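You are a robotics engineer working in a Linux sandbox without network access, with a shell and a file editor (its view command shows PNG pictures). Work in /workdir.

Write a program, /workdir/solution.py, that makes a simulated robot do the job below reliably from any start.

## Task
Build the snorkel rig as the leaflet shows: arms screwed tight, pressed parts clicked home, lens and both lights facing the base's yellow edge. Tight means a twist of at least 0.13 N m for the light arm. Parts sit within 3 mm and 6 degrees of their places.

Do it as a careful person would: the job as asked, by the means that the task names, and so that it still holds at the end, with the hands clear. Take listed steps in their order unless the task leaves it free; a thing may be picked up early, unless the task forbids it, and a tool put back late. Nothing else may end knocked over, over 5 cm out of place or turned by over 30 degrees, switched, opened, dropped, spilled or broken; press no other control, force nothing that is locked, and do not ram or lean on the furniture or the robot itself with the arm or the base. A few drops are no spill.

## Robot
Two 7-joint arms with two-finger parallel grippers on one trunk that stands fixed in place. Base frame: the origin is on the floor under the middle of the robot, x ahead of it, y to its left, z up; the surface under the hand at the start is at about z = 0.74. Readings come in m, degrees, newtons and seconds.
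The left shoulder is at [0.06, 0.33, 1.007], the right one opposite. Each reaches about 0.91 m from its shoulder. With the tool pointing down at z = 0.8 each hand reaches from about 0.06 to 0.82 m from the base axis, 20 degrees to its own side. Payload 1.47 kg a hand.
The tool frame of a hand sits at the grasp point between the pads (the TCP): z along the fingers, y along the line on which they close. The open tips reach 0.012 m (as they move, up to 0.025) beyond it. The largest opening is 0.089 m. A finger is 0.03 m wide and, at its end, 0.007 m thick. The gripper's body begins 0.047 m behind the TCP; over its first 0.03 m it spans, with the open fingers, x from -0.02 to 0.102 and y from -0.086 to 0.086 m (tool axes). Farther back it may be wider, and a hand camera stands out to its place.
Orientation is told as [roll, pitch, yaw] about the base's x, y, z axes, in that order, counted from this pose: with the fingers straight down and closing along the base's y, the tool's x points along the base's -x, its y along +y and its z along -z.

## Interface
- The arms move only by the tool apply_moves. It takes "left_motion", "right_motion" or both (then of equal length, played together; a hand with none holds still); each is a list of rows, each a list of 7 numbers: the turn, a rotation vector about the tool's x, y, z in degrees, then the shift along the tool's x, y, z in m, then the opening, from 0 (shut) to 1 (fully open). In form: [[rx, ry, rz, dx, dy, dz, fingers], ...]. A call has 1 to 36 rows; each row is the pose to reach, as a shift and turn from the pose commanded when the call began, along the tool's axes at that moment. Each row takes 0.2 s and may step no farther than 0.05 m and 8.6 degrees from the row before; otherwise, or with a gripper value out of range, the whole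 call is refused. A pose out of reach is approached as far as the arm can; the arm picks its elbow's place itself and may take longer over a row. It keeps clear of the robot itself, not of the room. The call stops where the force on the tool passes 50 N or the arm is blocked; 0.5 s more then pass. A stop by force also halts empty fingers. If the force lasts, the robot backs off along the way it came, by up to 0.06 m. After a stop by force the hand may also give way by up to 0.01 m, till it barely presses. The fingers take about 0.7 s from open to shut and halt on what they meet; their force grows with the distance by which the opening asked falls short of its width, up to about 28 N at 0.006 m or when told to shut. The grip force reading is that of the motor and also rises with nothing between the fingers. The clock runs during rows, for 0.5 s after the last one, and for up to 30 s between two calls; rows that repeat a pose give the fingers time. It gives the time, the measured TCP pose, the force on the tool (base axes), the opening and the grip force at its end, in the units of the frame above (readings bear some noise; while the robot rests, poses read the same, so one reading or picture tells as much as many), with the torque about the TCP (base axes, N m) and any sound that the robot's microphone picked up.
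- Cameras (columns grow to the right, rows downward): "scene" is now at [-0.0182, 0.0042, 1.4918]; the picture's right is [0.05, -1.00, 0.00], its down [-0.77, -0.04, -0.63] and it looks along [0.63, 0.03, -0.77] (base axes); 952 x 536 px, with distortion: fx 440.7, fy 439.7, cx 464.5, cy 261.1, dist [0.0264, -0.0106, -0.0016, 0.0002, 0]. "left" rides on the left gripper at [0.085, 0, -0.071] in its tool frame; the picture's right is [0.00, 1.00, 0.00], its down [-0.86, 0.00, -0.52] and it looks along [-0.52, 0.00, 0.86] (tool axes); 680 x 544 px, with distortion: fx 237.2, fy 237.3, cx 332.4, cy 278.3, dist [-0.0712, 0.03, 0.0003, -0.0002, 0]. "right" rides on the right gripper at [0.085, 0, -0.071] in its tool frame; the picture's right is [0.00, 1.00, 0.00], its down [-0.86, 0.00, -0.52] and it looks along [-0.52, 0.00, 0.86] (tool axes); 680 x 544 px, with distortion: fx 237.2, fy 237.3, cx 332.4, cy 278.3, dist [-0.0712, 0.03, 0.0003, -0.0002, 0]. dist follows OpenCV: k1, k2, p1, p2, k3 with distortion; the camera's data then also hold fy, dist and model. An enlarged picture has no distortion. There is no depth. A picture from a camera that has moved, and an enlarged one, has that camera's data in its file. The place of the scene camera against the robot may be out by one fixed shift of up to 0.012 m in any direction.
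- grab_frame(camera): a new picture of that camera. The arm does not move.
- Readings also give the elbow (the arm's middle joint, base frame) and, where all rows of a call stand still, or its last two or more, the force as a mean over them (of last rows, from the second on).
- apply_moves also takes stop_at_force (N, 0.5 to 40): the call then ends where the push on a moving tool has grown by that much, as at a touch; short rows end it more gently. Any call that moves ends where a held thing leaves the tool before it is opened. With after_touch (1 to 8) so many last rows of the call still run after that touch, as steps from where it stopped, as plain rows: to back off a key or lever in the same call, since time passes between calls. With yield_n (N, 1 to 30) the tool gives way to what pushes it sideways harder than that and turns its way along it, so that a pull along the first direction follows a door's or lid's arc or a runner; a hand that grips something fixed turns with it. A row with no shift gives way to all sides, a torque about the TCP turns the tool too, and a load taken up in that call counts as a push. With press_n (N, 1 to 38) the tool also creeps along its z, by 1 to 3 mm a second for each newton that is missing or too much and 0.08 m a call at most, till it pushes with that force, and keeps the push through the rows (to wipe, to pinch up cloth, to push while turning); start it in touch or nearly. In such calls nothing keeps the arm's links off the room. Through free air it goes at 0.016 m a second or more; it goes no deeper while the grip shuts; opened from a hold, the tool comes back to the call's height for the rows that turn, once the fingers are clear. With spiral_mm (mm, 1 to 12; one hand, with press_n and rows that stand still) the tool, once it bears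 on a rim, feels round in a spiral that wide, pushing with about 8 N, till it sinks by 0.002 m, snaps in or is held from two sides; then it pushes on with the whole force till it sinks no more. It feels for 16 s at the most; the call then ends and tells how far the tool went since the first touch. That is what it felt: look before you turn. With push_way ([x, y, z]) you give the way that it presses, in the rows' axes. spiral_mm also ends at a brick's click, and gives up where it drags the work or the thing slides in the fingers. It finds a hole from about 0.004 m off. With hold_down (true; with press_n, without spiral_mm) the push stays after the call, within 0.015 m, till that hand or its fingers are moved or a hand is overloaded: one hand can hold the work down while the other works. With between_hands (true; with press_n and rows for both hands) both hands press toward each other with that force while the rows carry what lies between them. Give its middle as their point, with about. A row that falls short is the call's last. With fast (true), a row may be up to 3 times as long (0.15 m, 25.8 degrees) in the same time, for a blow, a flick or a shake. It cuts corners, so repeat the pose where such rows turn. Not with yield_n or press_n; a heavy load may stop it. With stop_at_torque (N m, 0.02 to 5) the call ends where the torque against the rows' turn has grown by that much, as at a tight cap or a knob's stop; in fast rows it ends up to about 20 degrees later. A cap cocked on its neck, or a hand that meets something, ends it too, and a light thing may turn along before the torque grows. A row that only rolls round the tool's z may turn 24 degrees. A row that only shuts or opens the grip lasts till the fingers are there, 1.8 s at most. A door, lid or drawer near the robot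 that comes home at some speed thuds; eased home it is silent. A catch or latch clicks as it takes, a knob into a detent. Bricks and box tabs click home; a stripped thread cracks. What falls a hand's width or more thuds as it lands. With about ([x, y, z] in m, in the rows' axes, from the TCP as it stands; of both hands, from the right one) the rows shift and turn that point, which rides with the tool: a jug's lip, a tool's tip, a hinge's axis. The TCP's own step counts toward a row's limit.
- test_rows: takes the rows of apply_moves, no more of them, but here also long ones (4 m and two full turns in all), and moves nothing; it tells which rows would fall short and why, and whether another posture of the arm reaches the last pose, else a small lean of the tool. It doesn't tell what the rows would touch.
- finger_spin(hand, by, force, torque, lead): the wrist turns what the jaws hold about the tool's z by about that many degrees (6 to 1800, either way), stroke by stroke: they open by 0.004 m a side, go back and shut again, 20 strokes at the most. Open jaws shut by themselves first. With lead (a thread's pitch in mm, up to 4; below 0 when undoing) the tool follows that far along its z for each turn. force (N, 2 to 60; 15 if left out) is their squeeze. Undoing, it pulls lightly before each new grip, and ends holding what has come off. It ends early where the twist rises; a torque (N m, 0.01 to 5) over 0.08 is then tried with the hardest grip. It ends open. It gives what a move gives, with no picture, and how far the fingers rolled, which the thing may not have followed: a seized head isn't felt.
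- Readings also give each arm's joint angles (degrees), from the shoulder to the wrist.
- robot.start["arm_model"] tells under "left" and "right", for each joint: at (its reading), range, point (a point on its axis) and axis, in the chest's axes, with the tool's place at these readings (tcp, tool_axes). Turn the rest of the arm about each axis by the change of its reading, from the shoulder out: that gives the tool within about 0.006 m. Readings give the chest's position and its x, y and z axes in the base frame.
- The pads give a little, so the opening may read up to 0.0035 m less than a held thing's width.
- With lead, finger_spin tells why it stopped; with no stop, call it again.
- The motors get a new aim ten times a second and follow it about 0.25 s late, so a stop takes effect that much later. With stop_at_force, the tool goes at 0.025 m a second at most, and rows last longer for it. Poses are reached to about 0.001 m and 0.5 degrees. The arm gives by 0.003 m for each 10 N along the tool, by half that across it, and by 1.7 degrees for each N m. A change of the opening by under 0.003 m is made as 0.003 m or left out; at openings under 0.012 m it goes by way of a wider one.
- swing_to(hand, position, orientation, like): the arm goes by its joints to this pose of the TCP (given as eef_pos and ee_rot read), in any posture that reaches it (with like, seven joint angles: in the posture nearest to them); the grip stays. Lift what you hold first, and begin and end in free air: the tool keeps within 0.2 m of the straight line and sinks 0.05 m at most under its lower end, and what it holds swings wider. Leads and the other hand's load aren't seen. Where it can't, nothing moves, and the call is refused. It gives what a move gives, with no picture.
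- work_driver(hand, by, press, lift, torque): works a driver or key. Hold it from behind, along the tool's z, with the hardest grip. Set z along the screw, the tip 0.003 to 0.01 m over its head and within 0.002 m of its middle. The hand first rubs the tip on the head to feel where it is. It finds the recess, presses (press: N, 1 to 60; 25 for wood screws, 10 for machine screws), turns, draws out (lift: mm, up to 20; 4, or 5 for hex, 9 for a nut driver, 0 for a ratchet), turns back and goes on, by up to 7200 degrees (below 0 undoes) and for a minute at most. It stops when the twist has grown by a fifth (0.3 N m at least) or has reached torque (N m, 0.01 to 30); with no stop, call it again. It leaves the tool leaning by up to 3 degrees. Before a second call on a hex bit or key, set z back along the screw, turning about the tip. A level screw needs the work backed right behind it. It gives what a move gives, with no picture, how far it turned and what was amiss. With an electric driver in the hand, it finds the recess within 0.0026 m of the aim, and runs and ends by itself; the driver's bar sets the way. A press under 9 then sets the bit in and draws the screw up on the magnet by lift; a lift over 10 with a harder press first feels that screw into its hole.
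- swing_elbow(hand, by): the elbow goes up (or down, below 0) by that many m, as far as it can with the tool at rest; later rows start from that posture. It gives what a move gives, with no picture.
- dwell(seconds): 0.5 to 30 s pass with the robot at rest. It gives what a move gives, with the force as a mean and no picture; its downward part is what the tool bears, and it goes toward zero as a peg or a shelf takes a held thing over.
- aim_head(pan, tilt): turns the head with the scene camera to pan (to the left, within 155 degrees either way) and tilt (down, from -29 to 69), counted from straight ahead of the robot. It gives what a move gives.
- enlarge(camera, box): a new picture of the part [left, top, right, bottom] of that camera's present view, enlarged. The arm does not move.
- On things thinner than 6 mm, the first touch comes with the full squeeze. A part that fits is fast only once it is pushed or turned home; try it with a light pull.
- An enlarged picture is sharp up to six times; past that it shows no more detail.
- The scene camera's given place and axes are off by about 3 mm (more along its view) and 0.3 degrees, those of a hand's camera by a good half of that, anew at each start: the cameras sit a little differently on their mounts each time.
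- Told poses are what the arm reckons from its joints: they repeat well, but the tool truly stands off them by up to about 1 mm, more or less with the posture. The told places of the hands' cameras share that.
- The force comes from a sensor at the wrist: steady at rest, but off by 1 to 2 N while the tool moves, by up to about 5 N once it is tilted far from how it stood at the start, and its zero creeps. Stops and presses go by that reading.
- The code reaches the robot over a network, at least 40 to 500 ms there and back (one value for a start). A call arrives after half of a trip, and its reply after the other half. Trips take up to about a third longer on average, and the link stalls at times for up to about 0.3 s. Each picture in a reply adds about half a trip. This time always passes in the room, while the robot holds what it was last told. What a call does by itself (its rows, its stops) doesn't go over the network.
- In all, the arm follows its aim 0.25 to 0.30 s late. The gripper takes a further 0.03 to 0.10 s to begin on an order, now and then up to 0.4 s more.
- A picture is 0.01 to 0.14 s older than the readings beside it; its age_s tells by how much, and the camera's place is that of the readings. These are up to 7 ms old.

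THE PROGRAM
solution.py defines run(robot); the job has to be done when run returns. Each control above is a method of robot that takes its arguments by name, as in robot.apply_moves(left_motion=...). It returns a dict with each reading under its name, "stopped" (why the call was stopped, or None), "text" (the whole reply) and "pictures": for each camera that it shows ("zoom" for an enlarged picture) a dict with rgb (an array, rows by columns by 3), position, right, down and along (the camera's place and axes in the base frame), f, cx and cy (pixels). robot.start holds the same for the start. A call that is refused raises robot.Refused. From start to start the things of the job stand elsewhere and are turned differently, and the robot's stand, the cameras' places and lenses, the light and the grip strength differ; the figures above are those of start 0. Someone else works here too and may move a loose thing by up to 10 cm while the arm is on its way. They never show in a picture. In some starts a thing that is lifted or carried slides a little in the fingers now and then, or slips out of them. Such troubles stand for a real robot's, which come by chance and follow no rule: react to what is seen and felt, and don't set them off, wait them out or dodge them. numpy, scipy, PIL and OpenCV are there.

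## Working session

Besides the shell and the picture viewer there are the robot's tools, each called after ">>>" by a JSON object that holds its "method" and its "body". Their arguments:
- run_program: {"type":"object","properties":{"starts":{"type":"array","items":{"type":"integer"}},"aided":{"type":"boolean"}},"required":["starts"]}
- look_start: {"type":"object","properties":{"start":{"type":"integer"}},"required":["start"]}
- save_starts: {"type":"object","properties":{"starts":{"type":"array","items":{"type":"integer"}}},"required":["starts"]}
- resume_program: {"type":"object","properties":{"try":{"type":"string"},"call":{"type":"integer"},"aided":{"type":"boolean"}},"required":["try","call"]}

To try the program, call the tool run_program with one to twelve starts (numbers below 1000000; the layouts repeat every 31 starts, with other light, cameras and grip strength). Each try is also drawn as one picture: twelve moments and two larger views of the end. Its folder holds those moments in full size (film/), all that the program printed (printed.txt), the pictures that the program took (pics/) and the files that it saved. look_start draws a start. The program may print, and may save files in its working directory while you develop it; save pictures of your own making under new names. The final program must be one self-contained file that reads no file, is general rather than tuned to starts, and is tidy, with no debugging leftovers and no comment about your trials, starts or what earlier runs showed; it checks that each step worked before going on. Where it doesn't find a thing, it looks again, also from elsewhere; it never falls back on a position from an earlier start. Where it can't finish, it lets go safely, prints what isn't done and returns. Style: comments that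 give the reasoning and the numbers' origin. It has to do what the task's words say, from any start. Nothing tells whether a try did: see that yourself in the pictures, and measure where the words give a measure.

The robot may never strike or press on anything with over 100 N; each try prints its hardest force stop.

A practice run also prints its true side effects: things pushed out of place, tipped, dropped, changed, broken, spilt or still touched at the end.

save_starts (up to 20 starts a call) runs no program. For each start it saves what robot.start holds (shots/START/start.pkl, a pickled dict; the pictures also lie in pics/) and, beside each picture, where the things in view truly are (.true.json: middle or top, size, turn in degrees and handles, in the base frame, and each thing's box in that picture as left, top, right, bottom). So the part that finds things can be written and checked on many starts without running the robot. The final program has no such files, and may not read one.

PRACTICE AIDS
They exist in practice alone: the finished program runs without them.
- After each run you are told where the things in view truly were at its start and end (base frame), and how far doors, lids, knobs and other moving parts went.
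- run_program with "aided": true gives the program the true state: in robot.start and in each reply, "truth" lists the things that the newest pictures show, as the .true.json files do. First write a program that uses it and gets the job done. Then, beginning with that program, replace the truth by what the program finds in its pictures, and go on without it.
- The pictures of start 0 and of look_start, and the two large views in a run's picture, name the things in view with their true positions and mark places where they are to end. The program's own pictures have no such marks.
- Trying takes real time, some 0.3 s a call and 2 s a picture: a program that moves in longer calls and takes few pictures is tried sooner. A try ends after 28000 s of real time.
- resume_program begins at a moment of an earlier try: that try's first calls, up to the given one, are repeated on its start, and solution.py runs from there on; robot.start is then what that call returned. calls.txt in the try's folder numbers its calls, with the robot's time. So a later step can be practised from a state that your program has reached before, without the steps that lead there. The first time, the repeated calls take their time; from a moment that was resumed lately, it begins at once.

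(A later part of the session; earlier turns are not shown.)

```bash
cd /workdir && ls && wc -l src/*.py dev/*.py
```

```text
dev
pics
runs
shots
solution.py
src
start0
     9 src/00_head.py
   234 src/10_shapes.py
   278 src/15_parts.py
   166 src/20_fit.py
   144 src/25_find.py
   139 src/28_bench.py
    87 src/29_camera.py
   132 src/30_hand.py
   203 src/40_plan.py
   304 src/50_work.py
    65 dev/bundle.py
     8 dev/col2.py
    11 dev/colplot.py
    46 dev/colstat.py
     4 dev/core.py
    48 dev/exp1.py
    19 dev/exp2.py
    13 dev/exp_common.py
    23 dev/fit1.py
    28 dev/fit2.py
    17 dev/furn.py
    50 dev/lib0.py
     4 dev/mkexp.py
    13 dev/mont.py
    30 dev/ortho.py
    54 dev/pmodels.py
    11 dev/reach0.py
    21 dev/reach1.py
     8 dev/t_dbg.py
    12 dev/t_find.py
    24 dev/t_plan.py
    25 dev/t_survey.py
    12 dev/tlib.py
    80 dev/trace.py
  2322 total
```

```bash
cd /workdir && cat src/00_head.py src/10_shapes.py src/15_parts.py
```

```text
import functools
import itertools

import cv2
import numpy as np
from scipy.linalg import block_diag
from scipy.spatial import cKDTree
from scipy.spatial.transform import Rotation

# ----------------------------------------------------------------------------------------------
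# Rigid poses and shapes
# ----------------------------------------------------------------------------------------------

MM = 1e-3
UP = np.array([0.0, 0.0, 1.0])


def unit(v):
    v = np.asarray(v, float)
    return v / np.maximum(np.linalg.norm(v, axis=-1, keepdims=True), 1e-12)


def turn(axis, degrees):
    return Rotation.from_rotvec(unit(axis) * degrees, degrees=True).as_matrix()


def pose(position=(0, 0, 0), rotation=None):
    T = np.eye(4)
    T[:3, 3] = position
    if rotation is not None:
        T[:3, :3] = rotation
    return T


def upright(x, y, z, yaw=0.0):
    return pose((x, y, z), turn(UP, yaw))


def inverse(T):
    return pose(-T[:3, :3].T @ T[:3, 3], T[:3, :3].T)


def carry(T, points):
    return np.asarray(points, float) @ T[:3, :3].T + T[:3, 3]


def shifted(T, by):
    return pose(T[:3, 3] + by, T[:3, :3])


def yaw_of(T):
    return np.degrees(np.arctan2(T[1, 0], T[0, 0]))


def lean_of(T):
    return np.degrees(np.arccos(np.clip(T[2, 2], -1, 1)))


def angle_between(A, B):
    return np.degrees(np.arccos(np.clip((np.trace(A[:3, :3].T @ B[:3, :3]) - 1) / 2, -1, 1)))


def distance(A, B):
    return np.linalg.norm(A[:3, 3] - B[:3, 3])


def wrapped(degrees, period=360.0):
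    return (degrees + period / 2) % period - period / 2


def spaced(low, high, step):
    """The middles of equal pieces of low..high that are about one step long."""
    n = max(1, int(round((high - low) / step)))
    return low + (np.arange(n) + 0.5) * (high - low) / n


class Shape:
    """A rigid thing made of boxes and turned pieces (sizes given in mm, kept in m).

    It holds what the rest needs of it: solids (what hides things and what a hand may hit), edge
    samples (to fit its pose in a picture) and coloured skin samples (to find and recognise it).
    """

    def __init__(self, build, step):
        self.step = step
        self.solids, self.rims, self.barrels, self.patches = [], [], [], []
        build(self)

        def stacked(rows, width, lengths):
            table = np.vstack(rows).astype(float) if rows else np.zeros((0, width))
            table[:, lengths] *= MM
            return table
        self.solids = stacked(self.solids, 7, [0, 1, 2, 3, 4, 5])
        self.rims = stacked(self.rims, 15, [0, 1, 2, 12])
        self.barrels = stacked(self.barrels, 9, [0, 1, 2, 6])
        self.patches = stacked(self.patches, 8, [0, 1, 2])
        self.colours = set(self.patches[:, 6])
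        self.hull = np.vstack([self.rims[:, :3] + self.rims[:, 12:13] * self.rims[:, i:i + 3] for i in (6, 9)])
        low, high = self.hull.min(0), self.hull.max(0)
        self.middle, self.top = (low + high) / 2, high[2]
        self.radius = np.linalg.norm(self.hull - self.middle, axis=1).max()

    def _rim(self, points, along, side1, side2, bevel, weight):
        n = len(points)
        self.rims.append(np.c_[points, np.broadcast_to(along, (n, 3)), np.broadcast_to(side1, (n, 3)),
                               np.broadcast_to(side2, (n, 3)), np.tile([bevel, weight, len(self.solids)], (n, 1))])

    def _patch(self, points, normals, colour):
        if colour:
            n = len(points)
            self.patches.append(np.c_[points, np.broadcast_to(normals, (n, 3)),
                                      np.tile([COLOUR_INDEX[colour], len(self.solids)], (n, 1))])

    def box(self, x, y, z, colour=None, bevel=0.0, weight=1.0):
        low, high = np.sort(np.array([x, y, z], float), axis=1).T
        middle, half, axes = (low + high) / 2, (high - low) / 2, np.eye(3)
        for i in range(3):
            j, k = (i + 1) % 3, (i + 2) % 3
            run = spaced(-half[i] + bevel, half[i] - bevel, self.step)[:, None] * axes[i]
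            for sj, sk in itertools.product((-1, 1), repeat=2):
                corner = middle + sj * (half[j] - bevel) * axes[j] + sk * (half[k] - bevel) * axes[k]
                self._rim(corner + run, axes[i], sj * axes[j], sk * axes[k], bevel, weight)
            a, b = np.meshgrid(spaced(-half[j], half[j], 2 * self.step), spaced(-half[k], half[k], 2 * self.step))
            for s in (-1, 1):
                self._patch(middle + s * half[i] * axes[i] + a.reshape(-1, 1) * axes[j] + b.reshape(-1, 1) * axes[k],
                            s * axes[i], colour)
        self.solids.append([*middle, *half, -1])
        return self

    def turned(self, profile, colour=None, at=(0, 0, 0), axis=2, weight=1.0):
        """profile: (radius, height) corners from the bottom's middle, up the outside, to the top's middle."""
        profile, at, axes = np.array(profile, float), np.array(at, float), np.eye(3)
        w, u, v = axes[axis], axes[(axis + 1) % 3], axes[(axis + 2) % 3]
        edge = np.diff(profile, axis=0)
        normal = unit(np.c_[edge[:, 1], -edge[:, 0]])

        def spokes(radius, step):
            angle = spaced(0, 2 * np.pi, min(step / max(radius, 1e-6), np.pi / 6))[:, None]
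            return np.cos(angle) * u + np.sin(angle) * v

        for i in range(1, len(profile) - 1):
            out = spokes(profile[i, 0], self.step)
            self._rim(at + profile[i, 0] * out + profile[i, 1] * w, np.cross(w, out),
                      normal[i - 1, 0] * out + normal[i - 1, 1] * w, normal[i, 0] * out + normal[i, 1] * w, 0.0, weight)
        for i, (start, way) in enumerate(zip(profile, edge)):
            if normal[i, 0] > 0.999:
                run = spaced(start[1], start[1] + way[1], self.step)[:, None]
                self.barrels.append(np.c_[at + run * w, np.tile([*w, start[0], weight, len(self.solids)], (len(run), 1))])
            if normal[i, 0] > -0.5:
                for t in spaced(0, 1, 2 * self.step / np.linalg.norm(way)):
                    radius, height = start + t * way
                    out = spokes(radius, 2 * self.step)
                    self._patch(at + radius * out + height * w, normal[i, 0] * out + normal[i, 1] * w, colour)
        low, high, radius = profile[:, 1].min(), profile[:, 1].max(), profile[:, 0].max()
        self.solids.append([*(at + w * (low + high) / 2), *(radius * (u + v) + w * (high - low) / 2), axis])
        return self

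    def rod(self, radius, z, colour=None, at=(0, 0, 0), axis=2, chamfer=0.0, weight=1.0):
        top = [(radius, z[1] - chamfer), (radius - chamfer, z[1])] if chamfer else [(radius, z[1])]
        return self.turned([(0, z[0]), (radius, z[0]), *top, (0, z[1])], colour, at, axis, weight)

    def hides(self, points, eye, owners=None):
        """Which of the points lie behind one of the solids (their own left out) as seen from eye."""
        ray = eye - points
        hidden = np.zeros(len(points), bool)
        ray = np.where(np.abs(ray) < 1e-9, 1e-9, ray)
        for n, solid in enumerate(self.solids):
            start, half, axis = points - solid[:3], solid[3:6] - 0.15 * MM, int(solid[6])
            a, b = (-half - start) / ray, (half - start) / ray
            enter, leave = np.minimum(a, b).max(1), np.maximum(a, b).min(1)
            if axis >= 0:
                flat = [i for i in range(3) if i != axis]
                s, r = start[:, flat], ray[:, flat]
                rr, sr = (r * r).sum(1), (s * r).sum(1)
                square = sr * sr - rr * ((s * s).sum(1) - half[flat[0]] ** 2)
                root = np.sqrt(np.maximum(square, 0))
                enter, leave = np.maximum(enter, (-sr - root) / rr), np.minimum(leave, (-sr + root) / rr)
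            hit = (leave > np.maximum(enter, 0)) & (enter < 1)
            hidden |= hit if owners is None else hit & (owners != n)
        return hidden

    def gap(self, points):
        """Distance from each point to the nearest solid; below 0 inside."""
        best = np.full(len(points), np.inf)
        for solid in self.solids:
            d, axis = np.abs(points - solid[:3]), int(solid[6])
            if axis >= 0:
                i, j = (axis + 1) % 3, (axis + 2) % 3
                d = np.c_[np.hypot(d[:, i], d[:, j]) - solid[3 + i], d[:, axis] - solid[3 + axis]]
            else:
                d = d - solid[3:6]
            best = np.minimum(best, np.linalg.norm(np.maximum(d, 0), axis=1) + np.minimum(d.max(1), 0))
        return best

    def edges(self, eye):
        """Edge samples that face the eye: points, tangents, weights, outward ways (0 at creases), owners."""
        core, along, side1, side2 = (self.rims[:, i:i + 3] for i in (0, 3, 6, 9))
        bevel, weight, owner = self.rims[:, 12:].T
        sight = unit(eye - core)
        front1, front2 = (side1 * sight).sum(1) > 0.03, (side2 * sight).sum(1) > 0.03
        between = unit(side1 + side2)
        across = unit(np.cross(along, sight))
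        across *= np.sign((across * between).sum(1))[:, None]
        crease = front1 & front2
        points = core + bevel[:, None] * np.where(crease[:, None], between, across)
        # A crease is only a change of shade spread over the bevel, so it counts less than an outline.
        parts = [(points, along, weight * np.where(crease, 0.35, 1.0), across * ~crease[:, None], owner)]
        parts[0] = tuple(a[(front1 | front2) & (weight > 0)] for a in parts[0])
        barrels = self.barrels[self.barrels[:, 7] > 0]
        core, along, radius = barrels[:, :3], barrels[:, 3:6], barrels[:, 6:7]
        sight = eye - core
        sight -= along * (sight * along).sum(1, keepdims=True)
        sine = np.minimum(radius / np.maximum(np.linalg.norm(sight, axis=1, keepdims=True), 1e-9), 1)
        for s in (-1, 1):
            out = unit(sight) * sine + s * np.cross(along, unit(sight)) * np.sqrt(1 - sine ** 2)
            parts.append(tuple(a[sine[:, 0] < 0.9] for a in (core + radius * out, along, barrels[:, 7], out, barrels[:, 8])))
        return [np.concatenate(column) for column in zip(*parts)]

    def seen_edges(self, eye):
        *columns, owner = self.edges(eye)
        free = ~self.hides(columns[0], eye, owner)
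        return [column[free] for column in columns]

    def seen_skin(self, eye):
        """Skin samples in sight: points, colour numbers and how squarely each faces the eye."""
        facing = (self.patches[:, 3:6] * unit(eye - self.patches[:, :3])).sum(1)
        skin, facing = self.patches[facing > 0.15], facing[facing > 0.15]
        free = ~self.hides(skin[:, :3], eye, skin[:, 7])
        return skin[free, :3], skin[free, 6].astype(int), facing[free]


def hidden_by(things, points, eye):
    """Which points (base frame) lie behind any of these (shape, pose) pairs."""
    hidden = np.zeros(len(points), bool)
    ray = eye - points
    for shape, T in things:
        offset = carry(T, shape.middle) - points
        t = np.clip((offset * ray).sum(1) / (ray * ray).sum(1), 0, 1)
        near = (np.linalg.norm(offset - t[:, None] * ray, axis=1) < shape.radius) & ~hidden
        if near.any():
            back = inverse(T)
            hidden[near] = shape.hides(carry(back, points[near]), carry(back, eye))
    return hidden
# ----------------------------------------------------------------------------------------------
# The parts of the kit
#
# Sizes are in mm, measured on the kit with the hand cameras. Each part's frame stands on its
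# bottom with z up, x along the base and -y toward the yellow edge, as the leaflet has it.
# ----------------------------------------------------------------------------------------------

# Hue and its tolerance (degrees), then the ranges of saturation and value, measured on the kit
# with each camera's colours scaled so that the green table reads TABLE_RGB. The greys have no hue:
# they are told from the table by their tint and from each other mostly by their outlines.
TABLE_RGB = np.array([146.0, 160.0, 140.0])
COLOURS = {
    "orange": (24, 7, (0.80, 1.0), (0.15, 1.0)),
    "wood": (26, 7, (0.45, 0.76), (0.15, 0.8)),
    "red": (4, 11, (0.45, 1.0), (0.15, 1.0)),
    "yellow": (47, 7, (0.50, 1.0), (0.25, 1.0)),
    "green": (88, 10, (0.38, 1.0), (0.20, 1.0)),
    "teal": (173, 18, (0.38, 1.0), (0.10, 0.8)),
    "blue": (213, 12, (0.45, 1.0), (0.10, 1.0)),
    "purple": (280, 18, (0.27, 1.0), (0.10, 0.9)),
    "black": (0, 180, (0.0, 1.0), (0.0, 0.20)),
    "slate": (0, 180, (0.0, 0.25), (0.08, 0.40)),
    "steel": (0, 180, (0.0, 0.24), (0.2, 1.0)),
    "clear": (0, 180, (0.0, 0.16), (0.28, 0.65)),
    "white": (0, 180, (0.0, 0.17), (0.36, 1.0)),
}
COLOUR_INDEX = {name: i for i, name in enumerate(COLOURS)}


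def base_shape(s):
    s.box((-125, 125), (-40, 40), (0, 10), "slate", 1.8).box((-70, 70), (-42, -35.5), (4.7, 10.2), "yellow", 0.3)
    for side in (-1, 1):
        s.rod(5, (10, 100), "steel", (100 * side, 0, 0)).rod(4, (100, 114), "steel", (100 * side, 0, 0), chamfer=1.15)
        s.box((44.3 * side, 47.8 * side), (-20, 20), (8, 16.5), "steel", 0.5)
    s.box((-47.8, 47.8), (20, 23.5), (8, 16.5), "steel", 0.5)
    for x in ((-47.8, -32.5), (16.3, 47.8)):
        s.box(x, (-23.5, -20), (8, 16.5), "steel", 0.5)


def housing_shape(s):
    for side in (-1, 1):
        s.box((-43, 43), (19 * side, 15.8 * side), (0, 42), "clear", 0.6)
        s.box((43 * side, 39.8 * side), (-15.8, 15.8), (0, 42), "clear", 0.6)
        s.box((-8 + 21.5 * side, -8 + 18.9 * side), (-32, -19), (0, 30), "black", 0.5)
        for y in ((-32, -29.2), (-23.5, -19)):
            s.box((-8 + 14.3 * side, -8 + 18.9 * side), y, (0, 30), "black", 0.5)
    s.box((23.85, 26.5), (-15.8, 15.8), (3.2, 40), "clear", 0.6)
    s.box((-39.8, 39.8), (-15.8, 15.8), (0, 3.2), "clear", weight=0)
    s.box((-26.9, 10.9), (-32, -19), (0, 3.4), "black", 0.5)
    s.rod(13.3, (-23.2, -19), None, (-8, 0, 21.8), axis=1, weight=0.3)


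def camera_shape(s):
    s.box((-31, 31), (-12.1, 15), (0, 52), "white", 2.9)
    s.rod(5, (51, 52.4), "red", (18, 1.5, 0)).rod(12, (-14.6, -11), "black", (1, 0, 20.5), axis=1)
    s.box((-25, 25), (14, 15.2), (8, 44), "black", weight=0.3)


def cartridge_shape(s):
    s.box((-6, 6), (-14.5, 14.5), (0, 52), "purple", 1.0)


def lid_shape(s):
    s.box((-46.5, 46.5), (-22.5, 22.5), (0, 25), "teal", 1.5).box((-21, 21), (-10.7, 10.7), (24, 26), "black", 0.5)


def filter_shape(s):
    s.box((-18, 18), (-2.5, 2.5), (0, 36), "red", 0.6).box((-10.8, 10.8), (-2.2, 2.2), (35, 68), "red", 0.6)


def grip_shape(s):
    s.turned([(0, 0), (5.5, 0), (15, 0), (15, 85), (5.5, 85), (0, 85)], "blue")


def bar_shape(s):
    s.box((-116, 116), (-14, 14), (0, 8), "steel", 0.7).rod(4, (8, 17), "steel", chamfer=0.8)
    for x in (-100, 100):
        s.rod(6, (7.9, 8.05), None, (x, 0, 0))


def arm_shape(s):
    s.rod(13, (0, 16)).rod(7.8, (16, 104), "black").rod(5, (104, 114), "steel", chamfer=1.0)


def float_shape(s):
    s.turned([(0, 0), (22, 0), (23, 1), (23, 41), (22, 42), (9.7, 42), (8.65, 40.9), (0, 40.9)], "orange")


def level_shape(s):
    s.rod(13.1, (0, 7), "black").rod(13, (7, 17), "green", chamfer=1.4)


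def light_shape(s):
    s.turned([(0, -30.5), (14.5, -30.5), (16, -29), (16, 28), (13, 31), (0, 31)], "yellow", (0, 0, 29), axis=1)
    s.rod(16.6, (-29, -16), "black", (0, 0, 29), axis=1).rod(11, (0, 20), "black")


def stand_shape(s):
    s.box((-35, 35), (-25, 25), (0, 16), "wood", 0.5)


def board_shape(s):
    s.box((-70, 70), (-98, 98), (0, 12), "wood", 1.0)


def rest_shape(s):
    s.box((-59, 59), (-11, 11), (0, 4), "wood")
    for x in (-65, 65):
        s.box((x - 6, x + 6), (-25, 25), (0, 14), "wood", 0.5)


def leaflet_shape(s):
    s.box((-210, 210), (0, 3), (0, 300), "white")


def tip_reach(width):
    """How far the fingertips stand beyond the TCP at an opening, as felt on the table."""
    return np.interp(width / MM, (30, 45, 60, 75, 89), (24.6, 23.4, 21, 17.2, 12)) * MM


@functools.cache
def gripper_shape(opening, fingers_only=False):
    """The hand in its tool frame at an opening in whole mm, measured in the head camera.

    All but the fingers is drawn some 5 mm too large, since it is known less well.
    """
    half, tip = opening / 2, tip_reach(opening * MM) / MM
    elbow, elbow_z = 57 + 0.41 * opening, -33 - 0.33 * opening

    def build(s):
        for side in (-1, 1):
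            s.box((-15, 15), (side * half, side * (half + 7)), (tip - 39, tip))
            s.box((-8, 8), (side * (half + 7), side * (half + 13)), (tip - 55, tip - 8))
            s.box((-15, 15), (side * half, side * (half + 17)), (tip - 58, tip - 37))
            s.box((-12, 12), (side * (half + 15), side * (half + elbow + 15) / 2), (-90, tip - 42))
            s.box((-12, 12), (side * 40, side * elbow), (-100, (tip - 42 + elbow_z) / 2))
        if fingers_only:
            return
        s.box((-30, 30), (-55, 55), (-80, -44)).box((-59, 42), (-55, 55), (-135, -75))
        s.box((68, 114), (-20, 20), (-105, -55)).box((30, 95), (-20, 20), (-128, -85))
        s.rod(60, (-310, -130))
    return Shape(build, 200.0)


X, Y, Z = np.eye(3)
BLOCK_SIDES = (Y, -Y, X, -X, Z)
DEPTHS = np.array([5.5, 8.5, 11.5, 16, 22, 30, 42]) * MM  # how far the tips may pass over a face


def resting(down):
    """The rotation that lays a part with this direction of its own pointing down."""
    return Rotation.align_vectors([-UP], [unit(down)])[0].as_matrix()


class Kind:
    """One sort of thing: its shapes, the colour to seek it by, the ways it can lie and be held.

    period is the turn about its z after which it is the same again (0 if round). usual and fallen
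    name its own directions that may point down as it is laid out, and after a fall; raised is how
    high its holder stands it. A pinch is a closing axis and the block (x, y, z ranges) between the
    two faces that the pads may press on; on a round part these faces are lines.
    """

    def __init__(self, name, build, colour, count=1, period=360, usual=(-Z,), fallen=(), raised=0.0, pinches=(),
                 stable=()):
        self.name, self.colour, self.count, self.period, self.raised = name, colour, count, period, raised * MM
        self.usual, self.fallen = [resting(d) for d in usual], [resting(d) for d in fallen]
        self.stable = [resting(d) for d in stable] or self.usual + self.fallen
        self.shape = Shape(build, 2.0 if name != "leaflet" else 8.0)
        self.rough = Shape(build, min(max(3.0, self.shape.radius / MM / 20), 8.0))
        self.cloud = np.vstack([self.rough.hull[::2], self.rough.patches[:, :3]])
        self.spins = [pose(rotation=turn(UP, angle)) for angle in range(0, 360, period or 15)]
        self.grasps = [grasp for pinch in pinches for grasp in self.grasps_on(*pinch)]

    @staticmethod
    def grasps_on(axis, *block):
        """(tool pose in the part's frame, width, firmness) for every way round to pinch this block.

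        Firmness is the depth of the grip; on a mere stub it counts half, and the stub may also
        lie near a corner of the pads, which lets a leaning hand reach down to it.
        """
        low, high = np.array(block, float).T * MM
        middle, width = (low + high) / 2, (high - low) @ axis
        face = np.stack(np.meshgrid(*np.linspace(low, high, 25).T), -1).reshape(-1, 3) - middle
        stub = (high - low).max() < 0.012
        for closing, angle, aside in itertools.product((axis, -axis), range(0, 360, 10), (-0.01, 0, 0.01) if stub else (0,)):
            along = turn(closing, angle) @ (Y if axis[2] else -Z)
            across = np.cross(closing, along)
            covered = face[np.abs(face @ across - aside) < 0.012] @ along
            for depth in DEPTHS[DEPTHS < np.ptp(covered) + 0.012]:
                tcp = middle + across * aside + along * (covered.min() + depth - tip_reach(width))
                yield pose(tcp, np.c_[across, closing, along]), width, min(depth, 6 * MM) / 2 if stub else depth

    def lying(self, rotation, x, y, floor):
        """Its pose with this rotation and its middle over (x, y), resting on a level floor."""
        lowest = (self.shape.hull @ rotation[2]).min()
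        middle = rotation @ self.shape.middle
        return pose((x - middle[0], y - middle[1], floor - lowest), rotation)

    def all_yaws(self, rotations, place, floor, step=None):
        """Poses at a place for these rotations, by default in steps that move its ends by some 5 mm."""
        step = step or np.clip(np.degrees(5 * MM / self.shape.radius), 3, 10)
        return [self.lying(turn(UP, yaw) @ R, *place[:2], floor) for R in rotations
                for yaw in np.arange(0, max(self.period, 1) if abs(R[2, 2]) > 0.999 else 360, step)]


def round_pinch(radius, z):
    return [(Y, (0, 0), (-radius, radius), z)]


# In the order in which they are sought: plain and large things first, so that the greys are
# looked for only where nothing else explains the picture.
KINDS = {kind.name: kind for kind in (
    Kind("leaflet", leaflet_shape, "white", usual=[turn(X, 30) @ -Z]),
    Kind("base", base_shape, "slate"),
    Kind("float", float_shape, "orange", 4, 0, fallen=[X], pinches=round_pinch(23, (0, 42))),
    Kind("grip", grip_shape, "blue", 2, 0, fallen=[X], pinches=round_pinch(15, (0, 85))),
    Kind("lid", lid_shape, "teal", 1, 180, fallen=(Z, Y, X),
         pinches=[(Y, (-45, 45), (-22.5, 22.5), (0, 25)), (Z, (-45, 45), (-22, 22), (0, 25))]),
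    Kind("cartridge", cartridge_shape, "purple", 1, 180, fallen=(X, Y),
         pinches=[(axis, (-6, 6), (-14.5, 14.5), (0, 52)) for axis in (X, Y)]),
    Kind("level", level_shape, "green", 1, 0, fallen=(X, Z), pinches=round_pinch(13, (0, 17))),
    # A light rests on its barrel and its socket, 80 degrees over, unless it leans on something.
    Kind("light", light_shape, "yellow", 2, usual=[turn(Y, a) @ -Z for a in (80, -80, 55, -55, 105, -105)],
         fallen=(-Z, Y, -Y), pinches=[(Y, (-9, 9), (-31, 31), (20, 38)), (X, (-16, 16), (-14, 27), (29, 29))],
         stable=(-Z, turn(Y, 80) @ -Z, turn(Y, -80) @ -Z)),
    Kind("filter", filter_shape, "red", 1, 180, fallen=[Y], raised=6,
         pinches=[(axis, (-10.8, 10.8), (-2.2, 2.2), (38, 68)) for axis in (X, Y)]),
    Kind("board", board_shape, "wood", 1, 180),
    Kind("stand", stand_shape, "wood", 1, 180),
    Kind("rest", rest_shape, "wood", 1, 180),
    Kind("arm", arm_shape, "black", 2, 0, fallen=[turn(Y, -3.4) @ X], raised=12, pinches=round_pinch(7.8, (20, 104))),
    Kind("bar", bar_shape, "steel", 1, 180, fallen=(Y, turn(Y, 4.4) @ Z), stable=[-Z],
         pinches=[(Y, (-15, 15), (-14, 14), (0, 8)), (X, (-4, 4), (0, 0), (8, 17))]),
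    Kind("camera", camera_shape, "white", fallen=BLOCK_SIDES,
         pinches=[(axis, (-31, 31), (-12.1, 15), (0, 52)) for axis in (X, Y)], stable=(-Z, Y, X, -X)),
    # The housing is held across the cartridge's compartment, where the filter holder leaves it bare.
    Kind("housing", housing_shape, "clear", fallen=BLOCK_SIDES,
         pinches=[(Y, (19, 43), (-19, 19), (0, 42)), (Z, (19, 43), (-19, 19), (0, 42))], stable=(-Z, Y, X, -X)),
)}


class Seat:
    """Where a part belongs on the base (mm), and how it goes there.

    It slides the last travel mm in or on the receiver, an earlier seat's part or else the base.
    short is how far above the seat the hand has to let go; lean the lean that costs as much as a limit.
    """

    def __init__(self, name, place, travel, receiver=None, short=0.0, lean=18.0):
        self.kind, self.place, self.receiver = KINDS[name], pose(np.array(place) * MM), receiver
        self.travel, self.short, self.lean = travel * MM, short * MM, lean
        self.thing = None

    def pose(self, bench):
        """Its pose in the room, by where the receiver actually sits."""
        if self.receiver is None:
            return bench.base.pose @ self.place
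        return self.receiver.thing.pose @ inverse(self.receiver.place) @ self.place


def leaflet_steps():
    """The leaflet's steps 2 to 10; within a step the order is free."""
    housing = Seat("housing", (0, 0, 10), 6.5)
    bar = Seat("bar", (0, 0, 95), 19)
    arms = [Seat("arm", (x, 0, 103), 11, lean=0.5) for x in (-100, 100)]
    floats = [[Seat("float", (x, 0, z), 217 - z, arm, short) for x, arm in zip((-100, 100), arms)]
              for z, short in ((119, 12), (161, 0))]
    return [
        [housing],
        [Seat("cartridge", (33.15, 0, 13.2), 39, housing)], [Seat("camera", (-8, 0, 13.2), 39, housing)],
        [Seat("lid", (0, 0, 45), 20.5, housing)],
        [Seat("filter", (-8, -26.35, 13.4), 58, housing)],
        [Seat("grip", (x, 0, 10), 104) for x in (-100, 100)],
        [bar], arms, *floats,
        [Seat("level", (0, 0, 103), 9, bar)],
        [Seat("light", (x, 0, 207), 10, arm, lean=32) for x, arm in zip((-100, 100), arms)],
    ]
```

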